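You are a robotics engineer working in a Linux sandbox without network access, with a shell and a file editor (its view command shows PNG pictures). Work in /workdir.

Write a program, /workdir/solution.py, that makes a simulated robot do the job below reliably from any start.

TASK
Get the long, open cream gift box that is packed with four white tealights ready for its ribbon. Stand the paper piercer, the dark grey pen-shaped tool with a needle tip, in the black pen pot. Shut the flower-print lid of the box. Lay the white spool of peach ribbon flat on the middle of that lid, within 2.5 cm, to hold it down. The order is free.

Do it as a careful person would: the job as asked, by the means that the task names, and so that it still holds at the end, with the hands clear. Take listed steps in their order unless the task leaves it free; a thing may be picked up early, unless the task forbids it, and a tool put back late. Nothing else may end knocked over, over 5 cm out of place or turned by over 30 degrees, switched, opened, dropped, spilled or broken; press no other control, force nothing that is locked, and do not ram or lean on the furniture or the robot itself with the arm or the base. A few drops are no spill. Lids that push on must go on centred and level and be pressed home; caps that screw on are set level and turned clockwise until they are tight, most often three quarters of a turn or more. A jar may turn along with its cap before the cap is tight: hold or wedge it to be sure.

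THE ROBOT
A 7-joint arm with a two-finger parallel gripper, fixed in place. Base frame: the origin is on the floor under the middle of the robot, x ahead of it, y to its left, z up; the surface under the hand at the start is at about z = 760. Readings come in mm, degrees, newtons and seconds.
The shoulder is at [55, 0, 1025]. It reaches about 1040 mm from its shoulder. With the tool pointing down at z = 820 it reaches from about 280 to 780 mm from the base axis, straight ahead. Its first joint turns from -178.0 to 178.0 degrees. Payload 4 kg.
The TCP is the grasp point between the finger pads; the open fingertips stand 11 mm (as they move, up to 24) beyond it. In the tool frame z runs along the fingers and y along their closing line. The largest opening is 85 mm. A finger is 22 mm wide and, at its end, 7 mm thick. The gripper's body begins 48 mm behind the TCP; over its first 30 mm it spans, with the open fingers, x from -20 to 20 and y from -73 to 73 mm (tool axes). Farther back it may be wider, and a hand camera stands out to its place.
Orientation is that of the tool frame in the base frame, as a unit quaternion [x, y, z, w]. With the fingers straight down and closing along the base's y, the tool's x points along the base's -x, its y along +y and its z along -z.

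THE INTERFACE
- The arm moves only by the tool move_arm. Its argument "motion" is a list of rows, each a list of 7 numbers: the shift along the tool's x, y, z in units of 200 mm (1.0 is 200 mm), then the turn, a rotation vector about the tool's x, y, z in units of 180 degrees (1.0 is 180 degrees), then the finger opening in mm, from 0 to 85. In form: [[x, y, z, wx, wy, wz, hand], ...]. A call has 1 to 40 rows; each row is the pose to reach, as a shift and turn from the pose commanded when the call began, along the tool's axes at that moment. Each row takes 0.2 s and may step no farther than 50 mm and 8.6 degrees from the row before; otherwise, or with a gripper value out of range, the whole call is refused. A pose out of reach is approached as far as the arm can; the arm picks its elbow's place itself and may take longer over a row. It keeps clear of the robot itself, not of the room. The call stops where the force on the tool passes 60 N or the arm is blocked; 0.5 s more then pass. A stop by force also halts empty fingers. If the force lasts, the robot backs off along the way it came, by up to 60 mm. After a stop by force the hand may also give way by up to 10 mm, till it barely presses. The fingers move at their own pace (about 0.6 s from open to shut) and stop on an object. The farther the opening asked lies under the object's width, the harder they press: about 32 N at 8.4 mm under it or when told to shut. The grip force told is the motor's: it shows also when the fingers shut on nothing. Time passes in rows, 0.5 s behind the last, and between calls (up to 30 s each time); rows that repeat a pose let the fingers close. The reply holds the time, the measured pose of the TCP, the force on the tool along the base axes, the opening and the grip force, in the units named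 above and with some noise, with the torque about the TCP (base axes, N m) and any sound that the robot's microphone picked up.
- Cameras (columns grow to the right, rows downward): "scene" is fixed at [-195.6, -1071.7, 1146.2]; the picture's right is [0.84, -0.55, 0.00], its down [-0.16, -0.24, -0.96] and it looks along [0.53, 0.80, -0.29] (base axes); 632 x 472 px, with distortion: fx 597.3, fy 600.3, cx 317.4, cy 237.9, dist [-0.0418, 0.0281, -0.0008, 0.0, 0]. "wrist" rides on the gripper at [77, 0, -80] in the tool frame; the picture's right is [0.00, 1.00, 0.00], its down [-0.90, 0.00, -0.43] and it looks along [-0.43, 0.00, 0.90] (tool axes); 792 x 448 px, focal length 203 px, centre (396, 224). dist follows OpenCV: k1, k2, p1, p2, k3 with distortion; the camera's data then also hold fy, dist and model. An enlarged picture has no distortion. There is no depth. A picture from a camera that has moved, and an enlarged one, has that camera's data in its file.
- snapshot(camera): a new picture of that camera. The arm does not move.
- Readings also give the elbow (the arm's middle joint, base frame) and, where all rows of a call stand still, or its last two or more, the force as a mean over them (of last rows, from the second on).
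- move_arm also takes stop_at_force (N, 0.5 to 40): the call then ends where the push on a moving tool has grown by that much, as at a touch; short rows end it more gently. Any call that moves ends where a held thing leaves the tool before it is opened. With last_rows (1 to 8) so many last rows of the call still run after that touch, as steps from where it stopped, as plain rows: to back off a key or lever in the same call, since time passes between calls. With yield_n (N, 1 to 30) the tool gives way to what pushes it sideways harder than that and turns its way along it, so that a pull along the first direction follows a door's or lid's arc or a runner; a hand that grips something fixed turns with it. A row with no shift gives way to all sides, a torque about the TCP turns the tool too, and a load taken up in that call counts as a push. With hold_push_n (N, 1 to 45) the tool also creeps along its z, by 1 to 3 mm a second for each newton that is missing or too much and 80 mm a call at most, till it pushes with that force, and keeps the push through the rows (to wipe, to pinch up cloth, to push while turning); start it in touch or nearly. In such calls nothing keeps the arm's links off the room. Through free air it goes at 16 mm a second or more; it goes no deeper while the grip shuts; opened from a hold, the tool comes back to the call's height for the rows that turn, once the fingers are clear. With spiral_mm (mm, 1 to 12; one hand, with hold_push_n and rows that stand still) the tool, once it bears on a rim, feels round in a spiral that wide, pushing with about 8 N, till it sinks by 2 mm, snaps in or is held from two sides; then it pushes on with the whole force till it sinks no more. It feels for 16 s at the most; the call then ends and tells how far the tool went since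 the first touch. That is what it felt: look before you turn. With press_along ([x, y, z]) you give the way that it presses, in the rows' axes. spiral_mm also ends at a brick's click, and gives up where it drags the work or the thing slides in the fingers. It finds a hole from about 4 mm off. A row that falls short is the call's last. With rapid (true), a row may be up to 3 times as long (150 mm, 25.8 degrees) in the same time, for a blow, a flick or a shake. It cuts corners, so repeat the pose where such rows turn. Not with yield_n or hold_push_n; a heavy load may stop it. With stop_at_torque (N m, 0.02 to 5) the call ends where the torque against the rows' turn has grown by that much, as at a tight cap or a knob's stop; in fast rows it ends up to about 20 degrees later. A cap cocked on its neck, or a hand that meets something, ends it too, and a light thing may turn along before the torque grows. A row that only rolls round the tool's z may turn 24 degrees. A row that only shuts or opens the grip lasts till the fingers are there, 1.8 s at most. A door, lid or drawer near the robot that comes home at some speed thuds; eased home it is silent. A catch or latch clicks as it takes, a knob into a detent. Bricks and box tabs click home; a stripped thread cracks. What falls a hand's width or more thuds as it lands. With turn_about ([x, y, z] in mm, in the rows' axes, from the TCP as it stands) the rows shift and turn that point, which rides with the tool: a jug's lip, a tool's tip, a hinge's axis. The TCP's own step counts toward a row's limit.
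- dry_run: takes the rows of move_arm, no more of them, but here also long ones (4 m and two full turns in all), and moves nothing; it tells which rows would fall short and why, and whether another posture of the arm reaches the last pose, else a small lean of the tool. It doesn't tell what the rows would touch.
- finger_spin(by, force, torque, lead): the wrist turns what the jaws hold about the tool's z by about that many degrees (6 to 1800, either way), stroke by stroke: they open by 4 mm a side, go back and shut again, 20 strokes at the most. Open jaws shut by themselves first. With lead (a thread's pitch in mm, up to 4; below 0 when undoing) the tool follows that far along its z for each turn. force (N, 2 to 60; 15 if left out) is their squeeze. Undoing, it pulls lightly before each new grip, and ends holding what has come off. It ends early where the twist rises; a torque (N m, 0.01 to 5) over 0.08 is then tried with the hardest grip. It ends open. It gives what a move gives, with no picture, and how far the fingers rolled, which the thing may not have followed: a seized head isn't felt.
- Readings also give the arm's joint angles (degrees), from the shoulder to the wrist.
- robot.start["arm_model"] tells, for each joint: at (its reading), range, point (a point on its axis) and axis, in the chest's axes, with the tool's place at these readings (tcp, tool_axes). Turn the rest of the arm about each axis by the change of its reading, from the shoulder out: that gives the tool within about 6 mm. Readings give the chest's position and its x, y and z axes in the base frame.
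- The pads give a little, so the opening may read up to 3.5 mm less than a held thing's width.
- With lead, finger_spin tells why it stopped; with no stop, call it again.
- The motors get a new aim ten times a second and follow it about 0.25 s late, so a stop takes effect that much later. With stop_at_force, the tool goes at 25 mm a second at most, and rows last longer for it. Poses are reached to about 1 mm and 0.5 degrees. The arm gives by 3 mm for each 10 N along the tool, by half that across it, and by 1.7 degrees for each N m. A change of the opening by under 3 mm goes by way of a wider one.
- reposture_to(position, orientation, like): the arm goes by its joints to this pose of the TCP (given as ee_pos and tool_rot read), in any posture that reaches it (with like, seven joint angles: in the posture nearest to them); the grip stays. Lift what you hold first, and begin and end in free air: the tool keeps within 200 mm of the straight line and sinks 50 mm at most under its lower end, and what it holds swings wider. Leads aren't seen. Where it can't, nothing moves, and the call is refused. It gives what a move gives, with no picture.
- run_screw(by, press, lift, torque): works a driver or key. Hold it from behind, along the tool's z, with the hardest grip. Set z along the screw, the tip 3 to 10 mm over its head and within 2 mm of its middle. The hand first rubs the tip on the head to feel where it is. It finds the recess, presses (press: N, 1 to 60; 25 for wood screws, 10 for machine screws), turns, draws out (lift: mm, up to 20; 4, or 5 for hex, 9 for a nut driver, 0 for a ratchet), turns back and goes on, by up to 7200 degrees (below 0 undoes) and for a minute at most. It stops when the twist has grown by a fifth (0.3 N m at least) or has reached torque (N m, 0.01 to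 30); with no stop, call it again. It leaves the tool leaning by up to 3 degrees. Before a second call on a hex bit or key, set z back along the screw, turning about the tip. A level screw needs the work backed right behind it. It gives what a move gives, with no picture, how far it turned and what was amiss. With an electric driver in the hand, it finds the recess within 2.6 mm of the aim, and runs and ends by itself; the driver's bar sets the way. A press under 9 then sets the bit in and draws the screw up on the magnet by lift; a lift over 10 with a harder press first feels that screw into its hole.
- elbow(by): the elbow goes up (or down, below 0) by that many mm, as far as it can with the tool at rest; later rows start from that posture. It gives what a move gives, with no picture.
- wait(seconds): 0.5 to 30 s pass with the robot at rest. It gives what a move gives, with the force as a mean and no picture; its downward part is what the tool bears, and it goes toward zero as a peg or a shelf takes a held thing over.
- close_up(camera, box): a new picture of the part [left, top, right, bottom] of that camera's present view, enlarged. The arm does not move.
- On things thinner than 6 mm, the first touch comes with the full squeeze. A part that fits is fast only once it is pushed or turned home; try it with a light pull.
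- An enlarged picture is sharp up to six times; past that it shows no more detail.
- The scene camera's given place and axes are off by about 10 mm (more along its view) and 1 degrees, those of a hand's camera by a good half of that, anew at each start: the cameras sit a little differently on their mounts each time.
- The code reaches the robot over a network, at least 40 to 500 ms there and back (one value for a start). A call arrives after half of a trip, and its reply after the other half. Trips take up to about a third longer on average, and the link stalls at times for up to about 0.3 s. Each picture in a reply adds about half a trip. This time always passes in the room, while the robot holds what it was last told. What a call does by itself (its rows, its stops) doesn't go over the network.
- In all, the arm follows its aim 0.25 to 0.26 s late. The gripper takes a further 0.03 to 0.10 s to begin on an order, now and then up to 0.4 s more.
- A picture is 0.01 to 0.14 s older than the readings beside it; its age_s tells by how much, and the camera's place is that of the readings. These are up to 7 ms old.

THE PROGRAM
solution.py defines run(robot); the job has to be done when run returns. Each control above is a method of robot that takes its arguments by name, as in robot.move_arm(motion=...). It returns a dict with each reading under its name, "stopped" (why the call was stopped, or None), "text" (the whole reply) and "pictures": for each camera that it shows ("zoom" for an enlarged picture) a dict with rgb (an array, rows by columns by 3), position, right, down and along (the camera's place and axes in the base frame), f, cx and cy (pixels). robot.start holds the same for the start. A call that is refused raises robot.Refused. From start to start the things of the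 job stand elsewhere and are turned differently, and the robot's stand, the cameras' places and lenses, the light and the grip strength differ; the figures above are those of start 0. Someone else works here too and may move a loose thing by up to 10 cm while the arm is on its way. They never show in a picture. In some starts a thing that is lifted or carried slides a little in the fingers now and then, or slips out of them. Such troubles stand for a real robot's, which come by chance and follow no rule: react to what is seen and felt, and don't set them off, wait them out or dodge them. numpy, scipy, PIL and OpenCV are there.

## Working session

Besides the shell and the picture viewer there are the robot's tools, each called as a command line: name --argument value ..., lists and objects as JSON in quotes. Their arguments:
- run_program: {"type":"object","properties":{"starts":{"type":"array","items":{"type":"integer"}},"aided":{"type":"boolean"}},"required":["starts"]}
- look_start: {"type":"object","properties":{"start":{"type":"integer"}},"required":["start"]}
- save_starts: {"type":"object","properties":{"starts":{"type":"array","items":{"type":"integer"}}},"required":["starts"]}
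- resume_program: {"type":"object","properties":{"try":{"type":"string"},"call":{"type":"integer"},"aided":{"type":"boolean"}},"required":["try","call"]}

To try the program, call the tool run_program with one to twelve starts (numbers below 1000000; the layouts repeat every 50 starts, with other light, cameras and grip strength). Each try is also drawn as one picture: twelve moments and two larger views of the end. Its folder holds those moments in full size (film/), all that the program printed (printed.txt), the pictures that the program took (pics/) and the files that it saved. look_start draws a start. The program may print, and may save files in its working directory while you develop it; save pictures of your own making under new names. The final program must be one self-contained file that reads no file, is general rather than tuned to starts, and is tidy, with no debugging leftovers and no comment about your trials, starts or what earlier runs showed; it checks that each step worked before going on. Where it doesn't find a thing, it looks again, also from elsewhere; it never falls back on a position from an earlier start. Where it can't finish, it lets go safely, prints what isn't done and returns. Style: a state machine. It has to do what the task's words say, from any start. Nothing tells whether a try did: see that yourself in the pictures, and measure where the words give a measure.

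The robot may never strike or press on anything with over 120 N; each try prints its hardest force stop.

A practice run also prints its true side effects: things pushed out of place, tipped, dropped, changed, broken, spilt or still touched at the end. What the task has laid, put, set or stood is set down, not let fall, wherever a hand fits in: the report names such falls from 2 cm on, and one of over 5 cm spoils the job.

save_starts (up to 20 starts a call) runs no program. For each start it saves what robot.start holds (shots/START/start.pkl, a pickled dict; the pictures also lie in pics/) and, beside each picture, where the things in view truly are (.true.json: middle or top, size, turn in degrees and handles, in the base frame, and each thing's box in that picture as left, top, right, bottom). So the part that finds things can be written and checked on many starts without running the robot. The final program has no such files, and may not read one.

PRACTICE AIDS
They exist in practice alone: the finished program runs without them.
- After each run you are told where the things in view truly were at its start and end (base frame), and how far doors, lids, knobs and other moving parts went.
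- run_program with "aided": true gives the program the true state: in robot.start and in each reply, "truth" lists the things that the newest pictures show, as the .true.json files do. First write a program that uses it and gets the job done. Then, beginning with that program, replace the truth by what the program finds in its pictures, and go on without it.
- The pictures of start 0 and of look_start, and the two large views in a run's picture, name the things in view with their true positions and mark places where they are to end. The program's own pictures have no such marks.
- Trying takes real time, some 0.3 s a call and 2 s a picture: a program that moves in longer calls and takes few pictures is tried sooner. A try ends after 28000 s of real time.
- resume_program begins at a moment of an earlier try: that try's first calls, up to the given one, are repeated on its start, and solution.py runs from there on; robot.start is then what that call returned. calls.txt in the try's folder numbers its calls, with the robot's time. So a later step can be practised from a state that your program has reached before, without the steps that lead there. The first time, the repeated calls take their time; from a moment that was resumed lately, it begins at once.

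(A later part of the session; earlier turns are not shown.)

```bash
cd /workdir; cut -c1-700 runs/004_start3/printed.txt; ls -la runs/004_start3 runs/004_start3/pics; cat runs/004_start3/calls.txt | cut -c1-200
```

```text
<class 'list'> [{'name': 'paper piercer', 'centre': [732.0, -166.0, 770.0], 'size': [133.0, 10.0, 10.0], 'yaw': -64.0, 'tilt': 0, 'foot_top_z': [765.0, 775.0]}, {'name': 'pen pot', 'top': [489.0, -527.0, 764.0], 'size': [55.0, 55.0], 'yaw': -74.0}, {'name': 'flowered gift box lid', 'centre': [667.0, -107.0, 806.0], 'handles': [[673.0, -106.0, 822.0]], 'moves': 'turns', 'axis': [-0.19, 0.98, 0.0], 'pivot': [660.0, -108.0, 785.0], 'now': 110.0, 'shut_open': [0.0, 135.0]}, {'name': 'peach ribbon spool', 'centre': [770.0, -60.0, 771.0], 'size': [83.0, 83.0, 13.0], 'yaw': -90.0, 'tilt': 0, 'foot_top_z': [765.0, 778.0]}, {'name': 'chipboard tag', 'centre': [615.0, 200.0, 761.0], 'size': [90.0, 50.
go [ 660. -110.  900.] -> [659.7, -108.9, 899.0] rot err 0.0 None F [0.9, 0.1, -0.5] w 85.3 0.0 q [-29.2, 55.7, -47.6, 59.6, 38.5, 78.7, 168.7] t 3.2 [] 3.85
t: 3.2
ee_pos: [659.7, -108.9, 899.0]
tool_rot: [0.0, 1.0, 0.0, 0.0]
force: [0.9, 0.1, -0.5]
ft_torque: [-0.02, -0.01, 0.03]
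width: 85.3
finger_force: 0.0
joint angles: [-29.2, 55.7, -47.6, 59.6, 38.5, 78.7, 168.7]
elbow: [357.8, -177.1, 1263.9]
joints allow a turn about the tool's z of: [360.0, -10.0]
chest position: [0.1, 0.1, 1024.8]
chest axes: [[1.0, 0.0, 0.0], [0.0, 1.0, 0.0], [0.0, 0.0, 1.0]]
dict_keys(['stopped', 'text', 't', 'ee_pos', 'tool_rot', 'force', 'ft_torque', 'width', 'finger_force', 'joint angles', 'elbow', "joints allow a turn about the tool's z of", 'chest position', 'chest axes', 'truth', 'pictures'])
taken
zoom [np.float64(264.18428531319535), np.float64(91.10065917068536), np.float64(522.2519544034512), np.float64(289.6142507785745)] (448, 792, 3) {'position': array([ 583.3, -109. ,  979.2]), 'right': array([ 1.9e-03,  1.0e+00, -8.0e-04]), 'down': array([ 0.9022, -0.0013,  0.4314]), 'along': array([ 0.4314, -0.0015, -0.9022]), 'f': 459.6, 'cx': 402.8, 'cy': 300.9, 'age_s': 0.038} 1.78
go [700. -60. 900.] -> [669.2, -99.1, 898.7] rot err 68.57 None F [-0.4, -0.4, 0.3] w 85.3 0.1 q [-31.9, 80.4, -106.3, 56.7, 90.6, 108.8, 175.3] t 6.1 [] 2.3
zoom [np.float64(261.7799711508001), np.float64(76.03315611801432), np.float64(526.6749193805072), np.float64(279.79850091009666)] (448, 792, 3) {'position': array([ 598.6, -127.1,  979.5]), 'right': array([-0.3634,  0.9316,  0.0017]), 'down': array([0.8411, 0.3274, 0.4306]), 'along': array([ 0.4007,  0.1579, -0.9025]), 'f': 448.3, 'cx': 401.5, 'cy': 326.6, 'age_s': 0.043} 0.91
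zoom [np.float64(336.59966505339975), np.float64(236.47918893550374), np.float64(455.10680188460293), np.float64(327.6385249595062)] (448, 792, 3) {'position': array([ 598.6, -127.1,  979.6]), 'right': array([-0.3634,  0.9316,  0.0015]), 'down': array([0.841 , 0.3274, 0.4307]), 'along': array([ 0.4008,  0.1578, -0.9025]), 'f': 1000.0, 'cx': 398.5, 'cy': -59.1, 'age_s': 0.041} 1.02
zoom [np.float64(233.42479407468352), np.float64(163.26058806239433), np.float64(412.2152641525844), np.float64(300.79171889154884)] (448, 792, 3) {'position': array([ 598.6, -127.1,  979.6]), 'right': array([-0.3634,  0.9316,  0.0016]), 'down': array([0.841 , 0.3274, 0.4307]), 'along': array([ 0.4008,  0.1578, -0.9025]), 'f': 664.2, 'cx': 636.4, 'cy': 199.5, 'age_s': 0.028} 1.25
go [ 500. -300. 1050.] -> [500.3, -302.2, 1048.9] rot err 0.47 None F [-0.7, -0.1, 0.6] w 85.3 0.1 q [-63.6, 60.0, -99.0, 61.6, 66.5, 110.8, 175.5] t 10.2 [] 3.02
go [ 566. -527. 1000.] -> [505.0, -319.2, 1045.5] rot err 0.5 None F [-0.6, 0.2, 0.3] w 85.3 0.0 q [-61.6, 65.7, -108.9, 59.0, 77.3, 117.4, 175.3] t 12.1 [] 2.54
zoom [np.float64(169.25757367040396), np.float64(124.28719700816227), np.float64(308.0555411120105), np.float64(231.0548642709365)] (448, 792, 3) {'position': array([ 428.6, -318.7, 1124.8]), 'right': array([ 0.0042,  1.    , -0.0059]), 'down': array([ 0.9001, -0.0011,  0.4357]), 'along': array([ 0.4356, -0.0071, -0.9001]), 'f': 850.4, 'cx': 1055.4, 'cy': 418.7, 'age_s': 0.045} 0.88
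{'stopped': None, 'text': "would fall short: row 3 (row 3: the arm would meet the robot's body; short by 71.0 mm and 23.0 degrees; no clear posture reaches the last pose from here; it does with the tool turned by [-30.0, 0.0, 0.0] degrees about the base axes)", 'would fall short': "row 3 (row 3: the arm would meet the robot's body; short by 71.0 mm and 23.0 degrees; no clear posture reaches the last pose from here; it does with the tool turned by [-30.0, 0.0, 0.0] degrees about the base axes)", 'truth': [{'name': 'paper piercer', 'centre': [732.0, -166.0, 770.0], 'size': [133.0, 10.0, 10.0], 'yaw': -64.0, 'tilt': 0, 'foot_top_z': [765.0, 775.0]}, {'name': 'pen pot', 'top': [489.0, -527.0, 76
3.49 times; it has an f, cx and cy of its own
t: 14.6
ee_pos: [504.9, -319.1, 1044.8]
tool_rot: [0.001, 1.0, -0.003, 0.003]
force: [0.3, 1.0, 0.2]
mean force: [-0.17, -0.08, 0.05]
ft_torque: [-0.02, 0.03, -0.02]
width: 85.3
finger_force: 0.1
joint angles: [-61.6, 65.8, -108.9, 59.0, 77.3, 117.4, 175.3]
elbow: [231.6, -341.9, 1203.7]
chest position: [0.1, 0.1, 1024.8]
chest axes: [[1.0, 0.0, 0.0], [0.0, 1.0, 0.0], [0.0, 0.0, 1.0]]
runs/004_start3:
total 1028
drwxr-xr-x 4 agent agent    4096 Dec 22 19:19 .
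drwxr-xr-x 4 agent agent    4096 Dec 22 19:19 ..
-rw-r--r-- 1 agent agent     263 Jan  1  1970 calls.txt
drwxr-xr-x 2 agent agent    4096 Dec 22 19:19 film
-rw-r--r-- 1 agent agent 1014879 Jan  1  1970 film.png
drwxr-xr-x 2 agent agent    4096 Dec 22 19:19 pics
-rw-r--r-- 1 agent agent    8193 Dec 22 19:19 printed.txt
-rw-r--r-- 1 agent agent    3352 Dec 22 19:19 solution.py

runs/004_start3/pics:
total 4864
drwxr-xr-x 2 agent agent   4096 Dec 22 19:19 .
drwxr-xr-x 4 agent agent   4096 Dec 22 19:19 ..
-rw-r--r-- 1 agent agent    270 Jan  1  1970 000_scene.json
-rw-r--r-- 1 agent agent 369135 Jan  1  1970 000_scene.png
-rw-r--r-- 1 agent agent    195 Jan  1  1970 000_wrist.json
-rw-r--r-- 1 agent agent 424004 Jan  1  1970 000_wrist.png
-rw-r--r-- 1 agent agent    193 Jan  1  1970 002_wrist.json
-rw-r--r-- 1 agent agent 448656 Jan  1  1970 002_wrist.png
-rw-r--r-- 1 agent agent    195 Jan  1  1970 003_zoom.json
-rw-r--r-- 1 agent agent 458834 Jan  1  1970 003_zoom.png
-rw-r--r-- 1 agent agent    195 Jan  1  1970 006_wrist.json
-rw-r--r-- 1 agent agent 485526 Jan  1  1970 006_wrist.png
-rw-r--r-- 1 agent agent    196 Jan  1  1970 007_zoom.json
-rw-r--r-- 1 agent agent 484753 Jan  1  1970 007_zoom.png
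-rw-r--r-- 1 agent agent    196 Jan  1  1970 008_zoom.json
-rw-r--r-- 1 agent agent 444285 Jan  1  1970 008_zoom.png
-rw-r--r-- 1 agent agent    195 Jan  1  1970 009_zoom.json
-rw-r--r-- 1 agent agent 509034 Jan  1  1970 009_zoom.png
-rw-r--r-- 1 agent agent    190 Jan  1  1970 013_wrist.json
-rw-r--r-- 1 agent agent 440964 Jan  1  1970 013_wrist.png
-rw-r--r-- 1 agent agent    197 Jan  1  1970 014_zoom.json
-rw-r--r-- 1 agent agent 444717 Jan  1  1970 014_zoom.png
-rw-r--r-- 1 agent agent    196 Jan  1  1970 016_zoom.json
-rw-r--r-- 1 agent agent 390550 Jan  1  1970 016_zoom.png
1 3.2 s move_arm
2 3.4 s snapshot
3 3.8 s close_up
4 6.1 s move_arm
5 6.3 s snapshot
6 6.6 s close_up
7 6.9 s close_up
8 7.2 s close_up
9 10.2 s move_arm
10 12.1 s move_arm
11 12.4 s snapshot
12 12.7 s close_up
13 13.1 s dry_run
14 13.3 s close_up
15 14.6 s wait
```

```bash
cd /workdir; cat > dev/tile.py <<'E'
import sys,cv2,numpy as np
def tile(ims,cols,scale=1.0):
    ims=[cv2.resize(i,None,fx=scale,fy=scale,interpolation=cv2.INTER_AREA) if scale!=1 else i for i in ims]
    ims=[cv2.cvtColor(i,cv2.COLOR_GRAY2BGR) if i.ndim==2 else i for i in ims]
    h=max(i.shape[0] for i in ims); w=max(i.shape[1] for i in ims)
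    ims=[cv2.copyMakeBorder(i,0,h-i.shape[0],0,w-i.shape[1],0) for i in ims]
    while len(ims)%cols: ims.append(np.zeros_like(ims[0]))
    return np.vstack([np.hstack(ims[r:r+cols]) for r in range(0,len(ims),cols)])
if __name__=='__main__':
    out,cols,scale=sys.argv[1],int(sys.argv[2]),float(sys.argv[3])
    ims=[]
    for f in sys.argv[4:]:
        im=cv2.imread(f); cv2.putText(im,'/'.join(f.split('/')[-3::2])[:-4],(5,22),0,0.7,(0,0,255),2); ims.append(im)
    cv2.imwrite(out,tile(ims,cols,scale))
E
python3 dev/tile.py view/a.png 2 1 runs/004_start3/pics/{003_zoom,006_wrist,008_zoom,009_zoom,014_zoom,016_zoom}.png
```

```text
(no output)
```

View /workdir/view/a.png

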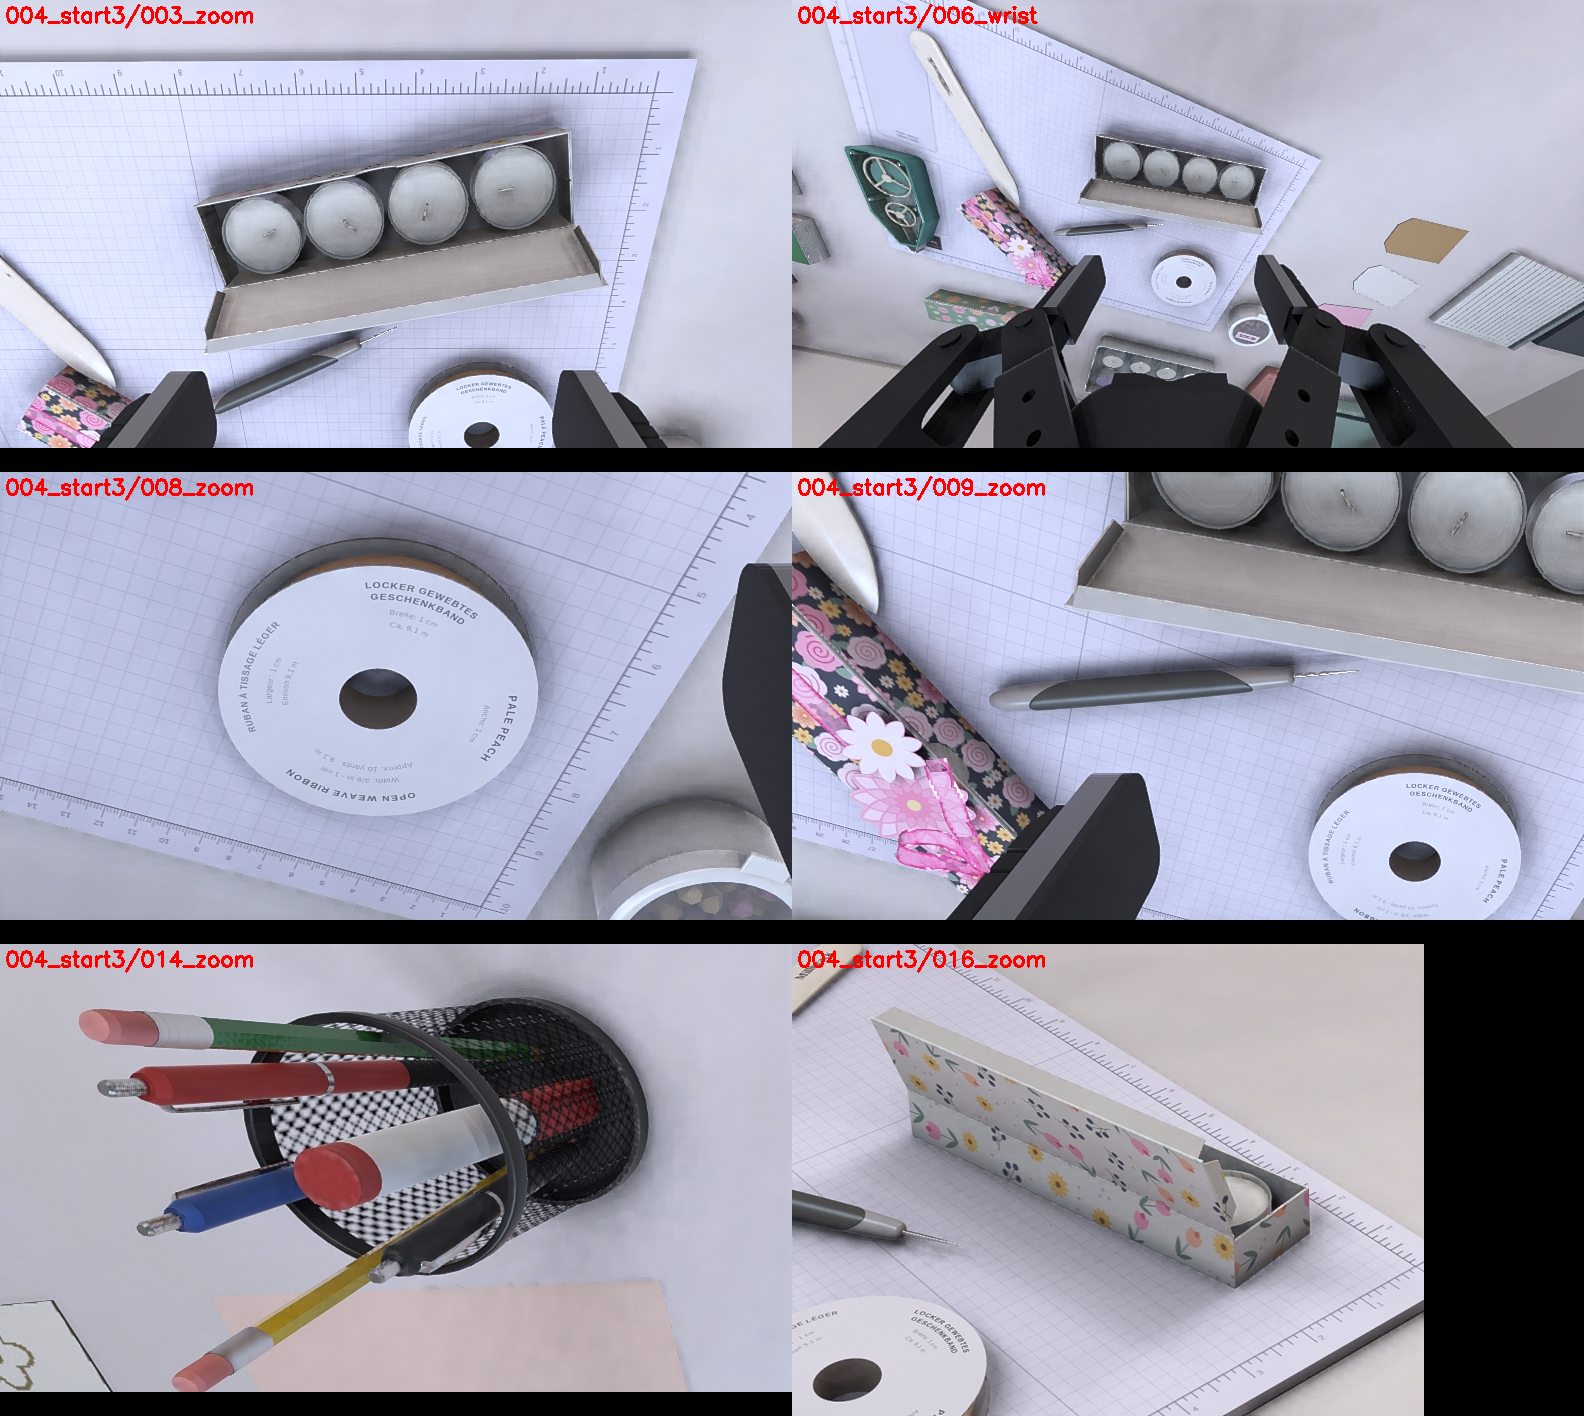

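```bash
cd /workdir; cat > dev/base.py <<'E'
import numpy as np, time, pickle, cv2
from scipy.spatial.transform import Rotation
UP=np.array([0,0,1.])
def unit(v):
    v=np.asarray(v,float); return v/np.linalg.norm(v)
def wrap(a): return (a+180)%360-180
def heading_of(v): return np.degrees(np.arctan2(v[1],v[0]))
def level(h): return np.array([np.cos(np.radians(h)),np.sin(np.radians(h)),0])
def turn(axis,deg): return Rotation.from_rotvec(np.asarray(axis,float)*np.radians(deg)).as_matrix()
def attitude(heading,tilt=0):
    return turn(UP,heading)@turn([0,1,0],-tilt)@np.diag([1.,-1,-1])
class Arm:
    def __init__(s,robot):
        s.r=robot; s.last=robot.start; s.open=robot.start['width'] if robot.start['width']<84 else 85
        s.shoulder=np.array([60,0,1025.]); s.upper,s.fore,s.hand=420.8,314.3,309.5
    @property
    def p(s): return np.array(s.last['ee_pos'],float)
    @property
    def R(s): return Rotation.from_quat(s.last['tool_rot']).as_matrix()
    def joints(s,p,R):
        z=R[:,2]; w=p-s.hand*z-s.shoulder; d=np.linalg.norm(w)
        c=(d*d-s.upper**2-s.fore**2)/(2*s.upper*s.fore)
        if abs(c)>1: return None
        q4=np.arccos(c); q1=np.arctan2(w[1],w[0])
        q2=np.arccos(w[2]/d)-np.arctan2(s.fore*np.sin(q4),s.upper+s.fore*c)
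        r=np.array([np.cos(q1),np.sin(q1),0]); n=np.cross(UP,r)
        f=r*np.sin(q2+q4)+UP*np.cos(q2+q4); u=np.cross(n,f)
        q6=np.arccos(np.clip(z@f,-1,1)); q5=np.arctan2(-z@n,z@u)
        y0=-(n*np.cos(q5)+u*np.sin(q5)); x0=np.cross(y0,z)
        return np.degrees([q1,q2,0,q4,q5,q6,np.arctan2(-R[:,0]@y0,R[:,0]@x0)])
    def log(s,tag,p=None,R=None):
        l=s.last
        print(tag,'' if p is None else np.round(s.p-p,1),'' if R is None else round(np.degrees(Rotation.from_matrix(s.R.T@R).magnitude()),2),'at',l['ee_pos'],l['stopped'],'F',l['force'],'w',l['width'],l['finger_force'],'q',np.round(l['joint angles']).astype(int).tolist(),'t',l['t'],{k:v for k,v in l.items() if k not in('stopped','text','t','ee_pos','tool_rot','force','ft_torque','width','finger_force','joint angles','elbow','chest position','chest axes','truth','pictures',"joints allow a turn about the tool's z of")} or '')
    def reposture(s,p,R):
        q=s.joints(np.array(p,float),R)
        s.last=s.r.reposture_to(position=[float(x) for x in p],orientation=Rotation.from_matrix(R).as_quat().tolist(),like=q.tolist())
        s.log('reposture %s'%np.round(q),p,R)
    def follow(s,poses,**kw):
        for i in range(0,len(poses),40):
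            p0,R0=s.p,s.R
            rows=[[*(R0.T@(p-p0)/200),*(Rotation.from_matrix(R0.T@R).as_rotvec()/np.pi),s.open] for p,R in poses[i:i+40]]
            s.last=s.r.move_arm(motion=[[float(x) for x in r] for r in rows],**kw)
            if s.last['stopped']: break
        s.log('go',*poses[-1])
    def go(s,p=None,R=None,open=None,step=40,rot=7,**kw):
        p0,R0=s.p,s.R
        p=p0 if p is None else np.asarray(p,float); R=R0 if R is None else R
        if open is not None: s.open=open
        az0,az1=heading_of(p0-s.shoulder),heading_of(p-s.shoulder)
        h0,h1=heading_of(R0[:,1])+90,heading_of(R[:,1])+90
        dh=wrap(h1-az1)-wrap(h0-az0)+wrap(az1-az0)
        w=Rotation.from_matrix(R0.T@turn(UP,-dh)@R).as_rotvec()
        n=max(1,int(np.ceil(max(np.linalg.norm(p-p0)/step,(abs(dh)+np.degrees(np.linalg.norm(w)))/rot))))
        s.follow([(p0+(p-p0)*k/n,turn(UP,dh*k/n)@R0@Rotation.from_rotvec(w*k/n).as_matrix()) for k in range(1,n+1)],**kw)
        return s.last
def thing(rep,name):
    for t in rep['truth']:
        if t['name']==name and 'centre' in t: return t
def px(pic,P):
    d=np.asarray(P,float)-pic['position']
    return np.array([pic['cx']+pic['f']*(d@pic['right'])/(d@pic['along']),pic['cy']+pic['f']*(d@pic['down'])/(d@pic['along'])])
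def scene_zoom(robot,pic,P,half):
    c=px(pic,P); h=half*pic['f']/((np.asarray(P)-pic['position'])@pic['along'])
    b=[max(0,c[0]-h*1.33),max(0,c[1]-h),min(632,c[0]+h*1.33),min(472,c[1]+h)]
    return robot.close_up(camera='scene',box=[int(x) for x in b])
def wrist_zoom(robot,a,P,half):
    R=a.R; pic=dict(position=a.p+R@[77,0,-80],right=R[:,1],down=R@[-.9026,0,-.4305],along=R@[-.4305,0,.9026],f=203.1,cx=396,cy=224)
    c=px(pic,P); h=half*pic['f']/((np.asarray(P)-pic['position'])@pic['along'])
    b=[max(0,c[0]-h*1.76),max(0,c[1]-h),min(792,c[0]+h*1.76),min(448,c[1]+h)]
    return robot.close_up(camera='wrist',box=[int(x) for x in b])
def tip(w): return 11+57.15*(np.sqrt(1-((w/2-5.1)/57.15)**2)-0.756)
E
cat dev/base.py > solution.py; cat >> solution.py <<'E'
def run(robot):
    a=Arm(robot); sc=robot.start['pictures']['scene']
    lid=thing(robot.start,'flowered gift box lid'); sp=thing(robot.start,'peach ribbon spool'); pi=thing(robot.start,'paper piercer')
    a.reposture([500,0,1050],attitude(0,0))
    # finger reach at several openings
    for w in (85,60,30,10,0):
        a.go([500,0,795],attitude(0,0),open=w); a.go()
        a.go([500,0,765],step=2,stop_at_force=3); print('  width',w,'tip',a.p[2]-760,'model',tip(w)); 
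        a.last=robot.wait(seconds=0.5); a.log('wait')
    a.go([500,0,900])
    piv=np.array(lid['pivot']); ax=unit(lid['axis']); back=np.cross(ax,UP)
    h=heading_of(back); R=attitude(h,0)
    def at(ang,r,off):
        d=-back*np.cos(np.radians(ang))+UP*np.sin(np.radians(ang)); n=back*np.sin(np.radians(ang))+UP*np.cos(np.radians(ang))
        corner=piv+d*r+n*off
        return corner+back*11+UP*24
    a.go(at(110,30,12)+[0,0,60],R); a.go(at(110,30,12))
    def show():
        r=scene_zoom(robot,sc,piv,70); l=thing(r,'flowered gift box lid'); print('   lid',l['now'],l['pivot'],l['axis'])
    show()
    for lo,hi in ((110,60),(60,20),(20,5)):
        a.follow([(at(x,30,1),R) for x in np.linspace(lo,hi,11)[1:]],stop_at_force=3); show()
    a.go(a.p-[0,0,8],step=1,stop_at_force=3); show()
    a.go(a.p+[0,0,10],step=2); show()
    a.go(a.p+[0,0,60]); show()
    robot.wait(seconds=5); show()
    robot.wait(seconds=20); show()
E
```

```text
(no output)
```

run_program --starts '[3]' --aided true

```text
start 3: the program ran to its end; ended at 88 s after 41 calls; force stops 0; side effects: none; picture: runs/005_start3/film.png
truly, at the start (base frame, mm): paper piercer middle [732.0, -166.0, 770.0], turned -64.0 degrees; pen pot top [489.0, -527.0, 764.0], turned -74.0 degrees; flowered gift box lid middle [667.0, -107.0, 806.0], turned to 110.0 degrees (shut 0.0, open 135.0); peach ribbon spool middle [770.0, -60.0, 771.0], turned -90.0 degrees; chipboard tag middle [615.0, 200.0, 761.0], turned -82.0 degrees; chipboard tag middle [690.0, 210.0, 761.0], turned -96.0 degrees; tealight middle [630.0, -56.0, 773.0], turned -90.0 degrees; tealight middle [638.0, -93.0, 773.0], turned -23.0 degrees; flowered gift box middle [641.0, -112.0, 774.0], turned -79.0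 degrees; chipboard tag middle [765.0, 190.0, 761.0], turned -78.0 degrees; score board middle [650.0, 404.0, 767.0], turned -90.0 degrees; tealight middle [645.0, -131.0, 773.0], turned 44.0 degrees
truly, at the end (base frame, mm): paper piercer middle [732.0, -166.0, 770.0], turned -64.0 degrees; pen pot top [489.0, -527.0, 764.0], turned -74.0 degrees; flowered gift box lid middle [639.0, -112.0, 784.0], turned to -0.0 degrees (shut 0.0, open 135.0); peach ribbon spool middle [770.0, -60.0, 771.0], turned -90.0 degrees; flowered gift box middle [641.0, -112.0, 774.0], turned -79.0 degrees; grid pad middle [720.0, -198.0, 762.0], turned -90.0 degrees; ribbon middle [768.0, -61.0, 771.0], its own corners [[739.0, -46.0, 776.0], [739.0, -46.0, 767.0], [749.0, -91.0, 767.0], [748.0, -91.0, 776.0]], 14% lying open; finished gift middle [796.0, -242.0, 782.0], turned -132.0 degrees; bone folder middle [679.0, -307.0, 768.0], turned -148.0 degrees; bead pot lid middle [810.0, 57.0, 784.0], turned -90.0 degrees; bead pot middle [813.0, 57.0, 773.0], turned -90.0 degrees; tape runner middle [785.0, -378.0, 773.0], turned 6.0 degrees; chipboard tag middle [615.0, 200.0, 761.0], turned -82.0 degrees; chipboard tag middle [690.0, 210.0, 761.0], turned -96.0 degrees; pen middle [509.0, -507.0, 835.0], turned -138.0 degrees; marker pen middle [486.0, -511.0, 831.0], turned 33.0 degrees
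truly, parts that move: flowered gift box lid turns from 0 (shut) to 135 (open) degrees: 110 at the start, -0 to 110 on the way, -0 at the end
[499.9, -0.4, 783.9] stopped in row 8: the force on the tool changed by as much as was asked; the commanded pose now lies on the row's line, as far along as the tool got F [-0.5, 0.0, 0.1] w 0.0 32.0 q [0, 39, 0, 107, 0, 34, 0] t 37.6 {'stopped in row 8': "the force on the tool changed by as much as was asked; the commanded pose now lies on the row's line, as far along as the tool got"}
  width 0 tip 23.899999999999977 model 24.716586086221547
wait   at [499.9, -0.3, 783.9] None F [1.0, -0.6, 0.7] w 0.0 32.4 q [0, 39, 0, 107, 0, 34, 0] t 38.8 {'mean force': [-0.09, -0.03, 0.08]}
go [-0.5  0.2  1.3] 0.11 at [499.5, 0.2, 901.3] None F [-0.8, 0.0, -0.9] w 0.0 32.0 q [0, 27, 0, 101, 0, 52, 0] t 40.1 
go [2.  2.4 0.3] 0.47 at [693.9, -99.4, 893.4] None F [0.0, 0.3, -0.1] w 0.0 32.6 q [-9, 53, -1, 50, 1, 77, 19] t 42.8 
go [-2.5  0.5 -0.6] 0.16 at [689.4, -101.3, 832.5] None F [-0.1, -0.7, -1.5] w 0.0 32.4 q [-10, 56, -1, 56, 1, 68, 19] t 44.0 
   lid 110.0 [660.0, -108.0, 785.0] [-0.19, 0.98, 0.0]
go [ 0.1 -4.1  0.1] 0.43 at [657.0, -112.7, 835.6] None F [-1.2, 0.5, -0.5] w 0.0 32.6 q [-12, 51, -2, 66, 2, 62, 21] t 47.4 
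   lid 60.5 [660.0, -108.0, 785.0] [-0.19, 0.98, 0.0]
go [ 1.1  0.2 -0.1] 0.38 at [644.6, -111.0, 820.1] None F [0.4, 0.7, 0.3] w 0.0 32.1 q [-12, 51, -2, 70, 2, 59, 21] t 50.4 
   lid 22.7 [660.0, -108.0, 785.0] [-0.19, 0.98, 0.0]
go [-0.1  0.9 -0.6] 0.36 at [641.4, -110.7, 812.0] None F [-0.3, 0.4, 0.6] w 0.0 32.7 q [-12, 51, -2, 71, 2, 58, 21] t 53.4 {'heard': 'click'}
   lid 0.1 [660.0, -108.0, 785.0] [-0.19, 0.98, 0.0]
go [0.4 0.  5. ] 0.0 at [641.8, -110.7, 809.0] stopped in row 7: the force on the tool changed by as much as was asked; the commanded pose now lies on the row's line, as far along as the tool got F [-0.3, 0.2, 1.6] w 0.0 33.9 q [-12, 51, -2, 71, 2, 57, 21] t 56.0 {'stopped in row 7': "the force on the tool changed by as much as was asked; the commanded pose now lies on the row's line, as far along as the tool got"}
   lid -0.0 [660.0, -108.0, 785.0] [-0.19, 0.98, 0.0]
go [-1.5 -0.7 -1.9] 0.0 at [640.3, -111.4, 817.1] None F [0.6, 0.1, 0.2] w 0.0 32.5 q [-12, 51, -2, 71, 2, 58, 21] t 58.8 
   lid -0.0 [660.0, -108.0, 785.0] [-0.19, 0.98, 0.0]
go [ 0.2 -0.7 -0.3] 0.41 at [640.5, -112.1, 876.8] None F [0.5, -0.1, -0.1] w 0.0 32.5 q [-12, 46, -2, 68, 2, 65, 21] t 60.3 
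   lid -0.0 [660.0, -108.0, 785.0] [-0.19, 0.98, 0.0]
   lid -0.0 [660.0, -108.0, 785.0] [-0.19, 0.98, 0.0]
   lid -0.0 [660.0, -108.0, 785.0] [-0.19, 0.98, 0.0]
```

```bash
cd /workdir; sed 's/stopped in row.*as the tool got/STOP/' runs/005_start3/printed.txt | cut -c1-220 | head -27; ls runs/005_start3/pics | grep png | tr '\n' ' '; python3 dev/tile.py view/a.png 3 0.8 $(ls runs/005_start3/pics/*zoom.png | sed -n '1,5p;7p')
```

```text
reposture [ 0. 18.  0. 84.  0. 78.  0.] [ 0.2  0.2 -0.1] 0.43 at [500.2, 0.2, 1049.9] None F [-0.5, -0.2, 0.6] w 85.3 0.1 q [-2, 19, -2, 83, 1, 78, 0] t 7.7 
go [ 1.  -0.7 -1.7] 0.41 at [501.0, -0.7, 793.3] None F [-0.2, 0.2, 0.1] w 85.3 0.0 q [0, 38, 0, 107, 0, 35, 0] t 9.9 
go [ 0.1 -0.7 -0.3] 0.11 at [501.1, -1.4, 793.0] None F [-0.1, -0.4, 0.0] w 85.3 0.2 q [0, 38, 0, 107, 0, 35, 0] t 10.8 {'mean force': [0.18, -0.11, -0.15]}
go [0.6 1.3 5.8] 0.11 at [500.6, 1.3, 770.8] STOP"}
  width 85 tip 10.799999999999955 model 11.007589945154225
wait   at [500.0, 1.9, 770.8] None F [0.1, 0.3, -0.2] w 85.3 0.1 q [0, 40, 0, 108, 0, 32, 0] t 15.8 {'mean force': [0.21, -0.3, 0.21]}
go [1.  0.2 0. ] 0.32 at [501.0, 0.2, 795.0] None F [1.0, 0.2, -0.5] w 60.6 0.1 q [0, 37, 0, 107, 0, 36, 0] t 17.2 
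go [-0.1  0.  -0.2] 0.0 at [500.9, 0.2, 794.8] None F [0.4, 0.4, -0.3] w 60.6 0.0 q [0, 37, 0, 107, 0, 36, 0] t 18.2 {'mean force': [0.2, 0.14, -0.23]}
go [-0.7  0.3 13.9] 0.11 at [499.3, 0.3, 778.9] STOP"}
  width 60 tip 18.899999999999977 model 19.234978109030266
wait   at [500.2, 1.3, 778.8] None F [1.0, 0.5, 0.1] w 60.6 0.1 q [0, 39, 0, 107, 0, 33, 0] t 22.1 {'mean force': [0.16, 0.04, 0.29]}
go [ 0.8  0.3 -1.1] 0.54 at [500.8, 0.3, 793.9] None F [-0.7, 1.4, -0.3] w 30.4 0.0 q [-1, 38, 0, 106, 0, 36, 0] t 23.6 
go [-0.2  0.  -0.2] 0.11 at [500.6, 0.3, 793.7] None F [0.4, 0.3, 0.5] w 30.4 0.1 q [-1, 38, 0, 106, 0, 36, 0] t 24.5 {'mean force': [0.14, -0.07, 0.07]}
go [-1.  -2.4 18.5] 0.0 at [499.0, -2.4, 783.5] STOP"}
  width 30 tip 23.5 model 24.080588487366906
wait   at [499.1, -2.4, 783.5] None F [-0.1, -0.4, 1.0] w 30.4 0.1 q [-1, 39, 0, 107, 0, 34, 1] t 28.1 {'mean force': [-0.23, 0.14, 0.77]}
go [1.  1.8 0.4] 0.43 at [501.0, 1.8, 795.4] None F [-0.6, 0.2, 0.0] w 10.2 0.1 q [0, 37, 0, 107, 0, 36, 0] t 29.0 
go [-1.  -0.6 -0.4] 0.2 at [500.0, 1.2, 795.0] None F [-0.1, 0.4, 0.3] w 10.2 0.0 q [0, 37, 0, 107, 0, 36, 0] t 29.9 {'mean force': [-0.11, 0.01, 0.24]}
go [ 0.8  1.3 19.3] 0.0 at [500.8, 1.3, 784.3] STOP"}
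  width 10 tip 24.299999999999955 model 24.944512510869167
wait   at [501.0, 1.3, 784.3] None F [0.5, -0.1, -0.5] w 10.2 0.0 q [0, 39, 0, 107, 0, 34, 0] t 33.4 {'mean force': [-0.12, -0.04, -0.2]}
go [-0.2 -1.4  0.9] 0.32 at [499.8, -1.4, 795.9] None F [-0.4, -0.4, -0.5] w 0.0 32.9 q [0, 37, 0, 107, 0, 36, 0] t 34.4 
go [-0.1  0.1 -0.5] 0.11 at [499.7, -1.3, 795.4] None F [-0.1, 0.1, -0.7] w 0.0 32.3 q [0, 37, 0, 107, 0, 36, 0] t 35.3 {'mean force': [0.09, 0.1, -0.15]}
go [-0.1 -0.4 18.9] 0.0 at [499.9, -0.4, 783.9] STOP"}
  width 0 tip 23.899999999999977 model 24.716586086221547
wait   at [499.9, -0.3, 783.9] None F [1.0, -0.6, 0.7] w 0.0 32.4 q [0, 39, 0, 107, 0, 34, 0] t 38.8 {'mean force': [-0.09, -0.03, 0.08]}
go [-0.5  0.2  1.3] 0.11 at [499.5, 0.2, 901.3] None F [-0.8, 0.0, -0.9] w 0.0 32.0 q [0, 27, 0, 101, 0, 52, 0] t 40.1 
000_scene.png 000_wrist.png 032_zoom.png 034_zoom.png 037_zoom.png 039_zoom.png 042_zoom.png 044_zoom.png 046_zoom.png 049_zoom.png 052_zoom.png 
```

View /workdir/view/a.png

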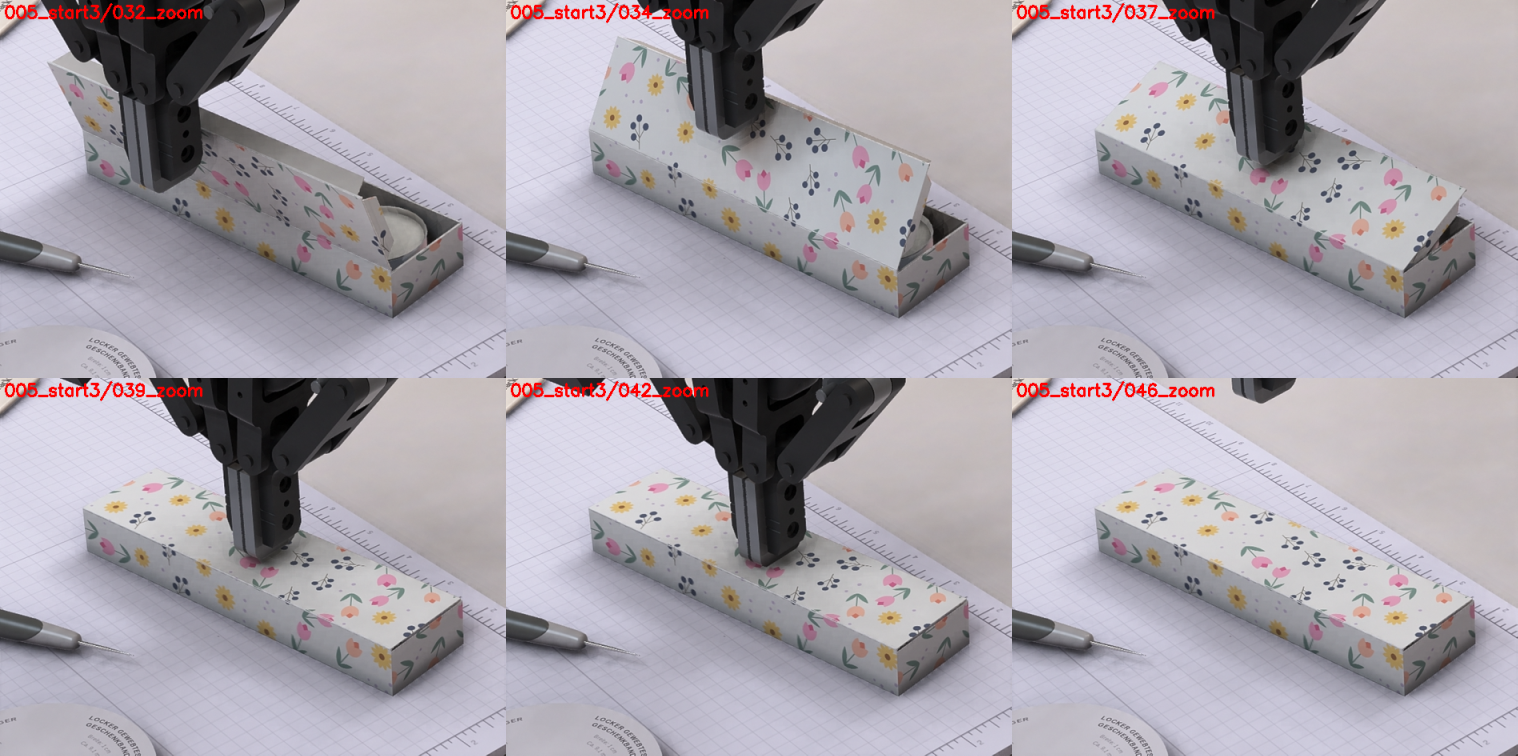

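```bash
cd /workdir; python3 - <<'E'
s=open('dev/base.py').read()
s=s.replace("        s.shoulder=","        s.cp,s.cR=s.p,s.R\n        s.shoulder=",1)
s=s.replace("        s.log('reposture %s'%np.round(q),p,R)","        s.cp,s.cR=np.array(p,float),R\n        s.log('reposture %s'%np.round(q),p,R)")
s=s.replace("            p0,R0=s.p,s.R\n            rows=","            p0,R0=s.cp,s.cR\n            rows=")
s=s.replace("            if s.last['stopped']: break\n","""            s.cp,s.cR=poses[i:i+40][-1]
            if any(k.startswith('stopped in') for k in s.last) or s.last['stopped']:
                d=unit(s.cp-p0); s.cp=p0+d*((s.p-p0)@d); break
""")
s=s.replace("        p0,R0=s.p,s.R\n        p=p0","        p0,R0=s.cp,s.cR\n        p=p0")
s=s.replace("l['stopped'],'F'","'STOP' if l['stopped'] else '','F'").replace("if k not in('stopped'","if not k.startswith('stopped in') and k not in('stopped'").replace("'F',l['force'],","'F',l['force'],l['ft_torque'],")
open('dev/base.py','w').write(s)
E
cat dev/base.py > solution.py; cat >> solution.py <<'E'
def run(robot):
    a=Arm(robot); sc=robot.snapshot(camera='scene'); tr=sc; sc=sc['pictures']['scene']
    sp=thing(tr,'peach ribbon spool'); pi=thing(tr,'paper piercer'); pot=np.array([489,-527,760.]); lidc=np.array([640,-112,785.])
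    a.reposture([640,-110,950],attitude(0,0))
    def show(P,name,half=70):
        r=scene_zoom(robot,sc,P,half); t=thing(r,name); print('   ',name,t and (t['centre'],t['yaw'],t['tilt']))
        return t
    def corner(P,R,w,x=-11):  # TCP that puts the fingertip point (x,0,tip) at P
        return np.array(P,float)-R@[x,0,tip(w)-0.6]
    # piercer
    c=np.array(pi['centre']); d=level(pi['yaw']); R=attitude(pi['yaw'],10); g=c+d*8
    a.go(corner(g+[0,0,80],R,24,-4),R,open=24); a.go(corner(g+[0,0,10],R,24,-4))
    a.go(a.cp-[0,0,20],step=2,stop_at_force=3); a.go(open=0); show(c,'paper piercer')
    a.go(a.cp+[0,0,60]); show(c+[0,0,60],'paper piercer'); wrist_zoom(robot,a,a.p,60)
    S=np.array([520,-330,765.]); hd=heading_of(S-a.shoulder)
    R=attitude(hd+180-1,10)
    R=attitude(hd+100,10)
    a.go(corner(S+[0,0,60],R,10,-4),R); a.go(corner(S+[0,0,8],R,10,-4)); a.go(a.cp-[0,0,16],step=2,stop_at_force=3)
    a.go(open=24); a.go(a.cp+[0,0,60]); pi=show(S,'paper piercer',90)
    c=np.array(pi['centre']); n=level(hd+100+180); n=level(pi['yaw'])*np.sign(level(pi['yaw'])@n)
    R=attitude(heading_of(n),50); g=c-n*(66.5-20)
    a.go(corner(g+[0,0,100],R,24),R); wrist_zoom(robot,a,c,70); a.go(corner(g+[0,0,8],R,24)); a.go(a.cp-[0,0,20],step=2,stop_at_force=3); a.go(open=0)
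    show(g,'paper piercer',150); wrist_zoom(robot,a,c,70)
    a.go(a.cp+[0,0,50]); show(c+[0,0,50],'paper piercer',120); wrist_zoom(robot,a,c+[0,0,50],70)
    # upright above the pot
    mk=np.array([486,-511,0.])-pot*[1,1,0]; away=-unit(mk)
    spot=pot+away*10
    R=attitude(heading_of(n),-40)
    a.go(corner(S+[0,0,200],R,10),R); show(S+[0,0,150],'paper piercer',120); wrist_zoom(robot,a,S+[0,0,150],70)
    hh=-74+30
    R=attitude(hh,-40); hh=-74+90; R=attitude(hh,-40)
    print(a.joints(corner(spot+[0,0,120],R,10),R))
    a.go(corner(S+[0,0,310],R,10),R)
    a.go(corner(spot+[0,0,310],R,10),R); a.go(corner(spot+[0,0,230],R,10)); show(pot+[0,0,140],'paper piercer',110); robot.snapshot(camera='wrist')
    a.go(corner(spot+[0,0,150],R,10),step=4,stop_at_force=3); show(pot+[0,0,120],'paper piercer',110)
    a.go(corner(spot+[0,0,110],R,10),step=3,stop_at_force=2); show(pot+[0,0,120],'paper piercer',110); robot.snapshot(camera='wrist')
    a.go(open=16); show(pot+[0,0,120],'paper piercer',110)
    a.go(a.cp-R[:,2]*30+[0,0,80],step=10); show(pot+[0,0,120],'paper piercer',110)
    # spool
    c=np.array(sp['centre']); hd=heading_of(c-a.shoulder); R=attitude(hd,20); f=level(hd); foot=c*[1,1,0]+[0,0,765]
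    a.go(a.cp+[0,0,60]); a.go(corner(foot+[0,0,250],R,85),R,open=85)
    a.go(corner(foot-f*40+[0,0,30],R,85)); a.go(corner(foot-f*40+[0,0,2],R,85),step=3,stop_at_force=3); show(c,'peach ribbon spool')
    a.go(corner(foot-f*5+[0,0,2],R,85),step=4); show(c,'peach ribbon spool'); wrist_zoom(robot,a,c,60)
    a.go(open=70); show(c,'peach ribbon spool')
    a.go(a.cp+[0,0,45]); show(c+[0,0,45],'peach ribbon spool'); wrist_zoom(robot,a,c+[0,0,45],60)
    a.go(a.cp+(lidc-c)*[1,1,0]); a.go(a.cp-[0,0,35],step=2,stop_at_force=3); show(lidc,'peach ribbon spool')
    a.go(open=85); show(lidc,'peach ribbon spool')
    a.go(a.cp-f*30+[0,0,30],step=5); a.go(a.cp+[0,0,100]); show(lidc,'peach ribbon spool')
E
```

```text
(no output)
```

resume_program --try "runs/005_start3" --call 37 --aided true

```text
start 3: the program ran to its end; ended at 147 s after 64 calls; force stops 0; side effects: piercer on the floor; piercer was dropped, not set down; picture: runs/006_start3/film.png
truly, at the start (base frame, mm): paper piercer middle [732.0, -166.0, 770.0], turned -64.0 degrees; pen pot top [489.0, -527.0, 764.0], turned -74.0 degrees; flowered gift box lid middle [667.0, -107.0, 806.0], turned to 110.0 degrees (shut 0.0, open 135.0); peach ribbon spool middle [770.0, -60.0, 771.0], turned -90.0 degrees; chipboard tag middle [615.0, 200.0, 761.0], turned -82.0 degrees; chipboard tag middle [690.0, 210.0, 761.0], turned -96.0 degrees; tealight middle [630.0, -56.0, 773.0], turned -90.0 degrees; tealight middle [638.0, -93.0, 773.0], turned -23.0 degrees; flowered gift box middle [641.0, -112.0, 774.0], turned -79.0 degrees; chipboard tag middle [765.0, 190.0, 761.0], turned -78.0 degrees; score board middle [650.0, 404.0, 767.0], turned -90.0 degrees; tealight middle [645.0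, -131.0, 773.0], turned 44.0 degrees
truly, at the end (base frame, mm): pen pot top [489.0, -527.0, 764.0], turned -74.0 degrees; flowered gift box lid middle [639.0, -112.0, 784.0], turned to -0.0 degrees (shut 0.0, open 135.0); peach ribbon spool middle [770.0, -60.0, 771.0], turned -90.0 degrees; pen middle [509.0, -507.0, 835.0], turned -138.0 degrees; bone folder middle [679.0, -307.0, 768.0], turned -148.0 degrees; pencil middle [458.0, -520.0, 849.0], turned -12.0 degrees; marker pen middle [486.0, -511.0, 831.0], turned 33.0 degrees; pencil middle [520.0, -535.0, 849.0], turned 167.0 degrees; flowered gift box middle [641.0, -112.0, 774.0], turned -79.0 degrees; pen middle [470.0, -549.0, 835.0], turned 46.0 degrees; grid pad middle [720.0, -198.0, 762.0], turned -90.0 degrees; pen middle [496.0, -554.0, 835.0], turned 108.0 degrees; pen pot middle [489.0, -527.0, 809.0], turned -74.0 degrees; finished gift middle [796.0, -242.0, 782.0], turned -132.0 degrees; tape runner middle [785.0, -378.0, 773.0], turned 6.0 degrees; ribbon middle [768.0, -61.0, 771.0], its own corners [[739.0, -46.0, 776.0], [739.0, -46.0, 767.0], [749.0, -91.0, 767.0], [748.0, -91.0, 776.0]], 14% lying open
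truly, parts that move: flowered gift box lid turns from 0 (shut) to 135 (open) degrees: 110 at the start, -0 to 110 on the way, -0 at the end
: 'thud'}
    paper piercer ([253.0, -84.0, 5.0], -80.0, 45)
go [-197.9  273.3    0.3] 114.55 at [334.6, -251.6, 1046.7]  F [0.5, 0.6, 0.7] [-0.01, 0.0, 0.02] w 15.5 0.0 q [-63, 31, -3, 79, -23, 103, -37] t 120.1 
go [-276.5 -401.6    8.8] 107.08 at [500.3, -462.2, 1037.3]  F [0.2, -0.4, 0.4] [-0.02, 0.01, 0.0] w 84.8 0.1 q [-50, 62, 6, 5, -15, 118, -62] t 122.7 {'out of reach, approached as far as the arm can': 'row 8 (row 8: joint 6 at its end (1 is at the shoulder); short by 32.0 mm and 4.0 degrees)'}
go [-190.9 -270.3   55.6] 107.02 at [546.0, -327.5, 864.1]  F [0.5, 0.7, 0.6] [-0.02, -0.01, 0.04] w 84.8 0.2 q [-37, 48, 4, 67, -13, 69, -64] t 125.1 
go [-187.3 -259.4   59.4] 107.02 at [549.6, -316.6, 839.9]  F [0.3, -0.5, -0.2] [0.0, 0.03, -0.03] w 84.8 0.0 q [-36, 50, 4, 69, -13, 65, -64] t 127.8 
    peach ribbon spool ([770.0, -60.0, 771.0], -90.0, 0)
go [-232.3 -284.3   41.8] 107.17 at [539.5, -344.4, 822.3]  F [-0.2, -0.2, 0.3] [-0.02, -0.03, 0.03] w 84.8 0.1 q [-39, 52, 4, 67, -13, 65, -62] t 130.7 
    peach ribbon spool ([770.0, -60.0, 771.0], -90.0, 0)
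go [-232.3 -284.4   42. ] 107.02 at [539.5, -344.5, 822.5]  F [0.2, -0.3, 0.2] [0.01, 0.01, -0.01] w 70.2 0.1 q [-39, 52, 4, 67, -13, 65, -62] t 132.4 {'mean force': [0.26, -0.2, 0.07]}
    peach ribbon spool ([770.0, -60.0, 771.0], -90.0, 0)
go [-239.5 -306.5   35.2] 107.17 at [532.3, -366.6, 860.7]  F [0.2, -0.2, 0.5] [0.03, 0.0, 0.02] w 70.2 0.1 q [-40, 51, 5, 62, -13, 71, -61] t 133.9 
    peach ribbon spool ([770.0, -60.0, 771.0], -90.0, 0)
go [-135.5 -129.4   95.6] 107.11 at [506.3, -241.5, 921.1]  F [-0.1, 1.2, -0.5] [-0.03, -0.04, -0.01] w 70.2 0.1 q [-31, 34, 5, 83, -13, 66, -68] t 136.1 
go [-128.3 -113.3  101.6] 107.11 at [513.5, -225.4, 892.1]  F [-0.5, 0.4, -0.2] [-0.01, 0.0, -0.02] w 70.2 0.1 q [-30, 36, 4, 86, -14, 61, -69] t 140.4 
    peach ribbon spool ([770.0, -60.0, 771.0], -90.0, 0)
go [-128.4 -113.5  101.8] 107.11 at [513.4, -225.6, 892.3]  F [-0.5, 0.1, -1.7] [0.02, 0.05, 0.02] w 84.9 0.0 q [-30, 36, 4, 86, -14, 61, -69] t 141.9 {'mean force': [-0.25, 0.23, -0.27]}
    peach ribbon spool ([770.0, -60.0, 771.0], -90.0, 0)
go [ -95.5 -106.   113.2] 107.11 at [516.4, -215.6, 933.7]  F [0.0, -0.3, -1.0] [0.0, 0.02, 0.0] w 84.9 0.2 q [-29, 33, 3, 83, -12, 66, -72] t 145.5 
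go [-113.  -151.1   99.5] 107.17 at [498.9, -260.7, 1020.0]  F [0.2, 0.4, -1.5] [0.0, 0.03, 0.02] w 84.9 0.0 q [-34, 30, 5, 71, -12, 82, -69] t 146.8 
    peach ribbon spool ([770.0, -60.0, 771.0], -90.0, 0)
```

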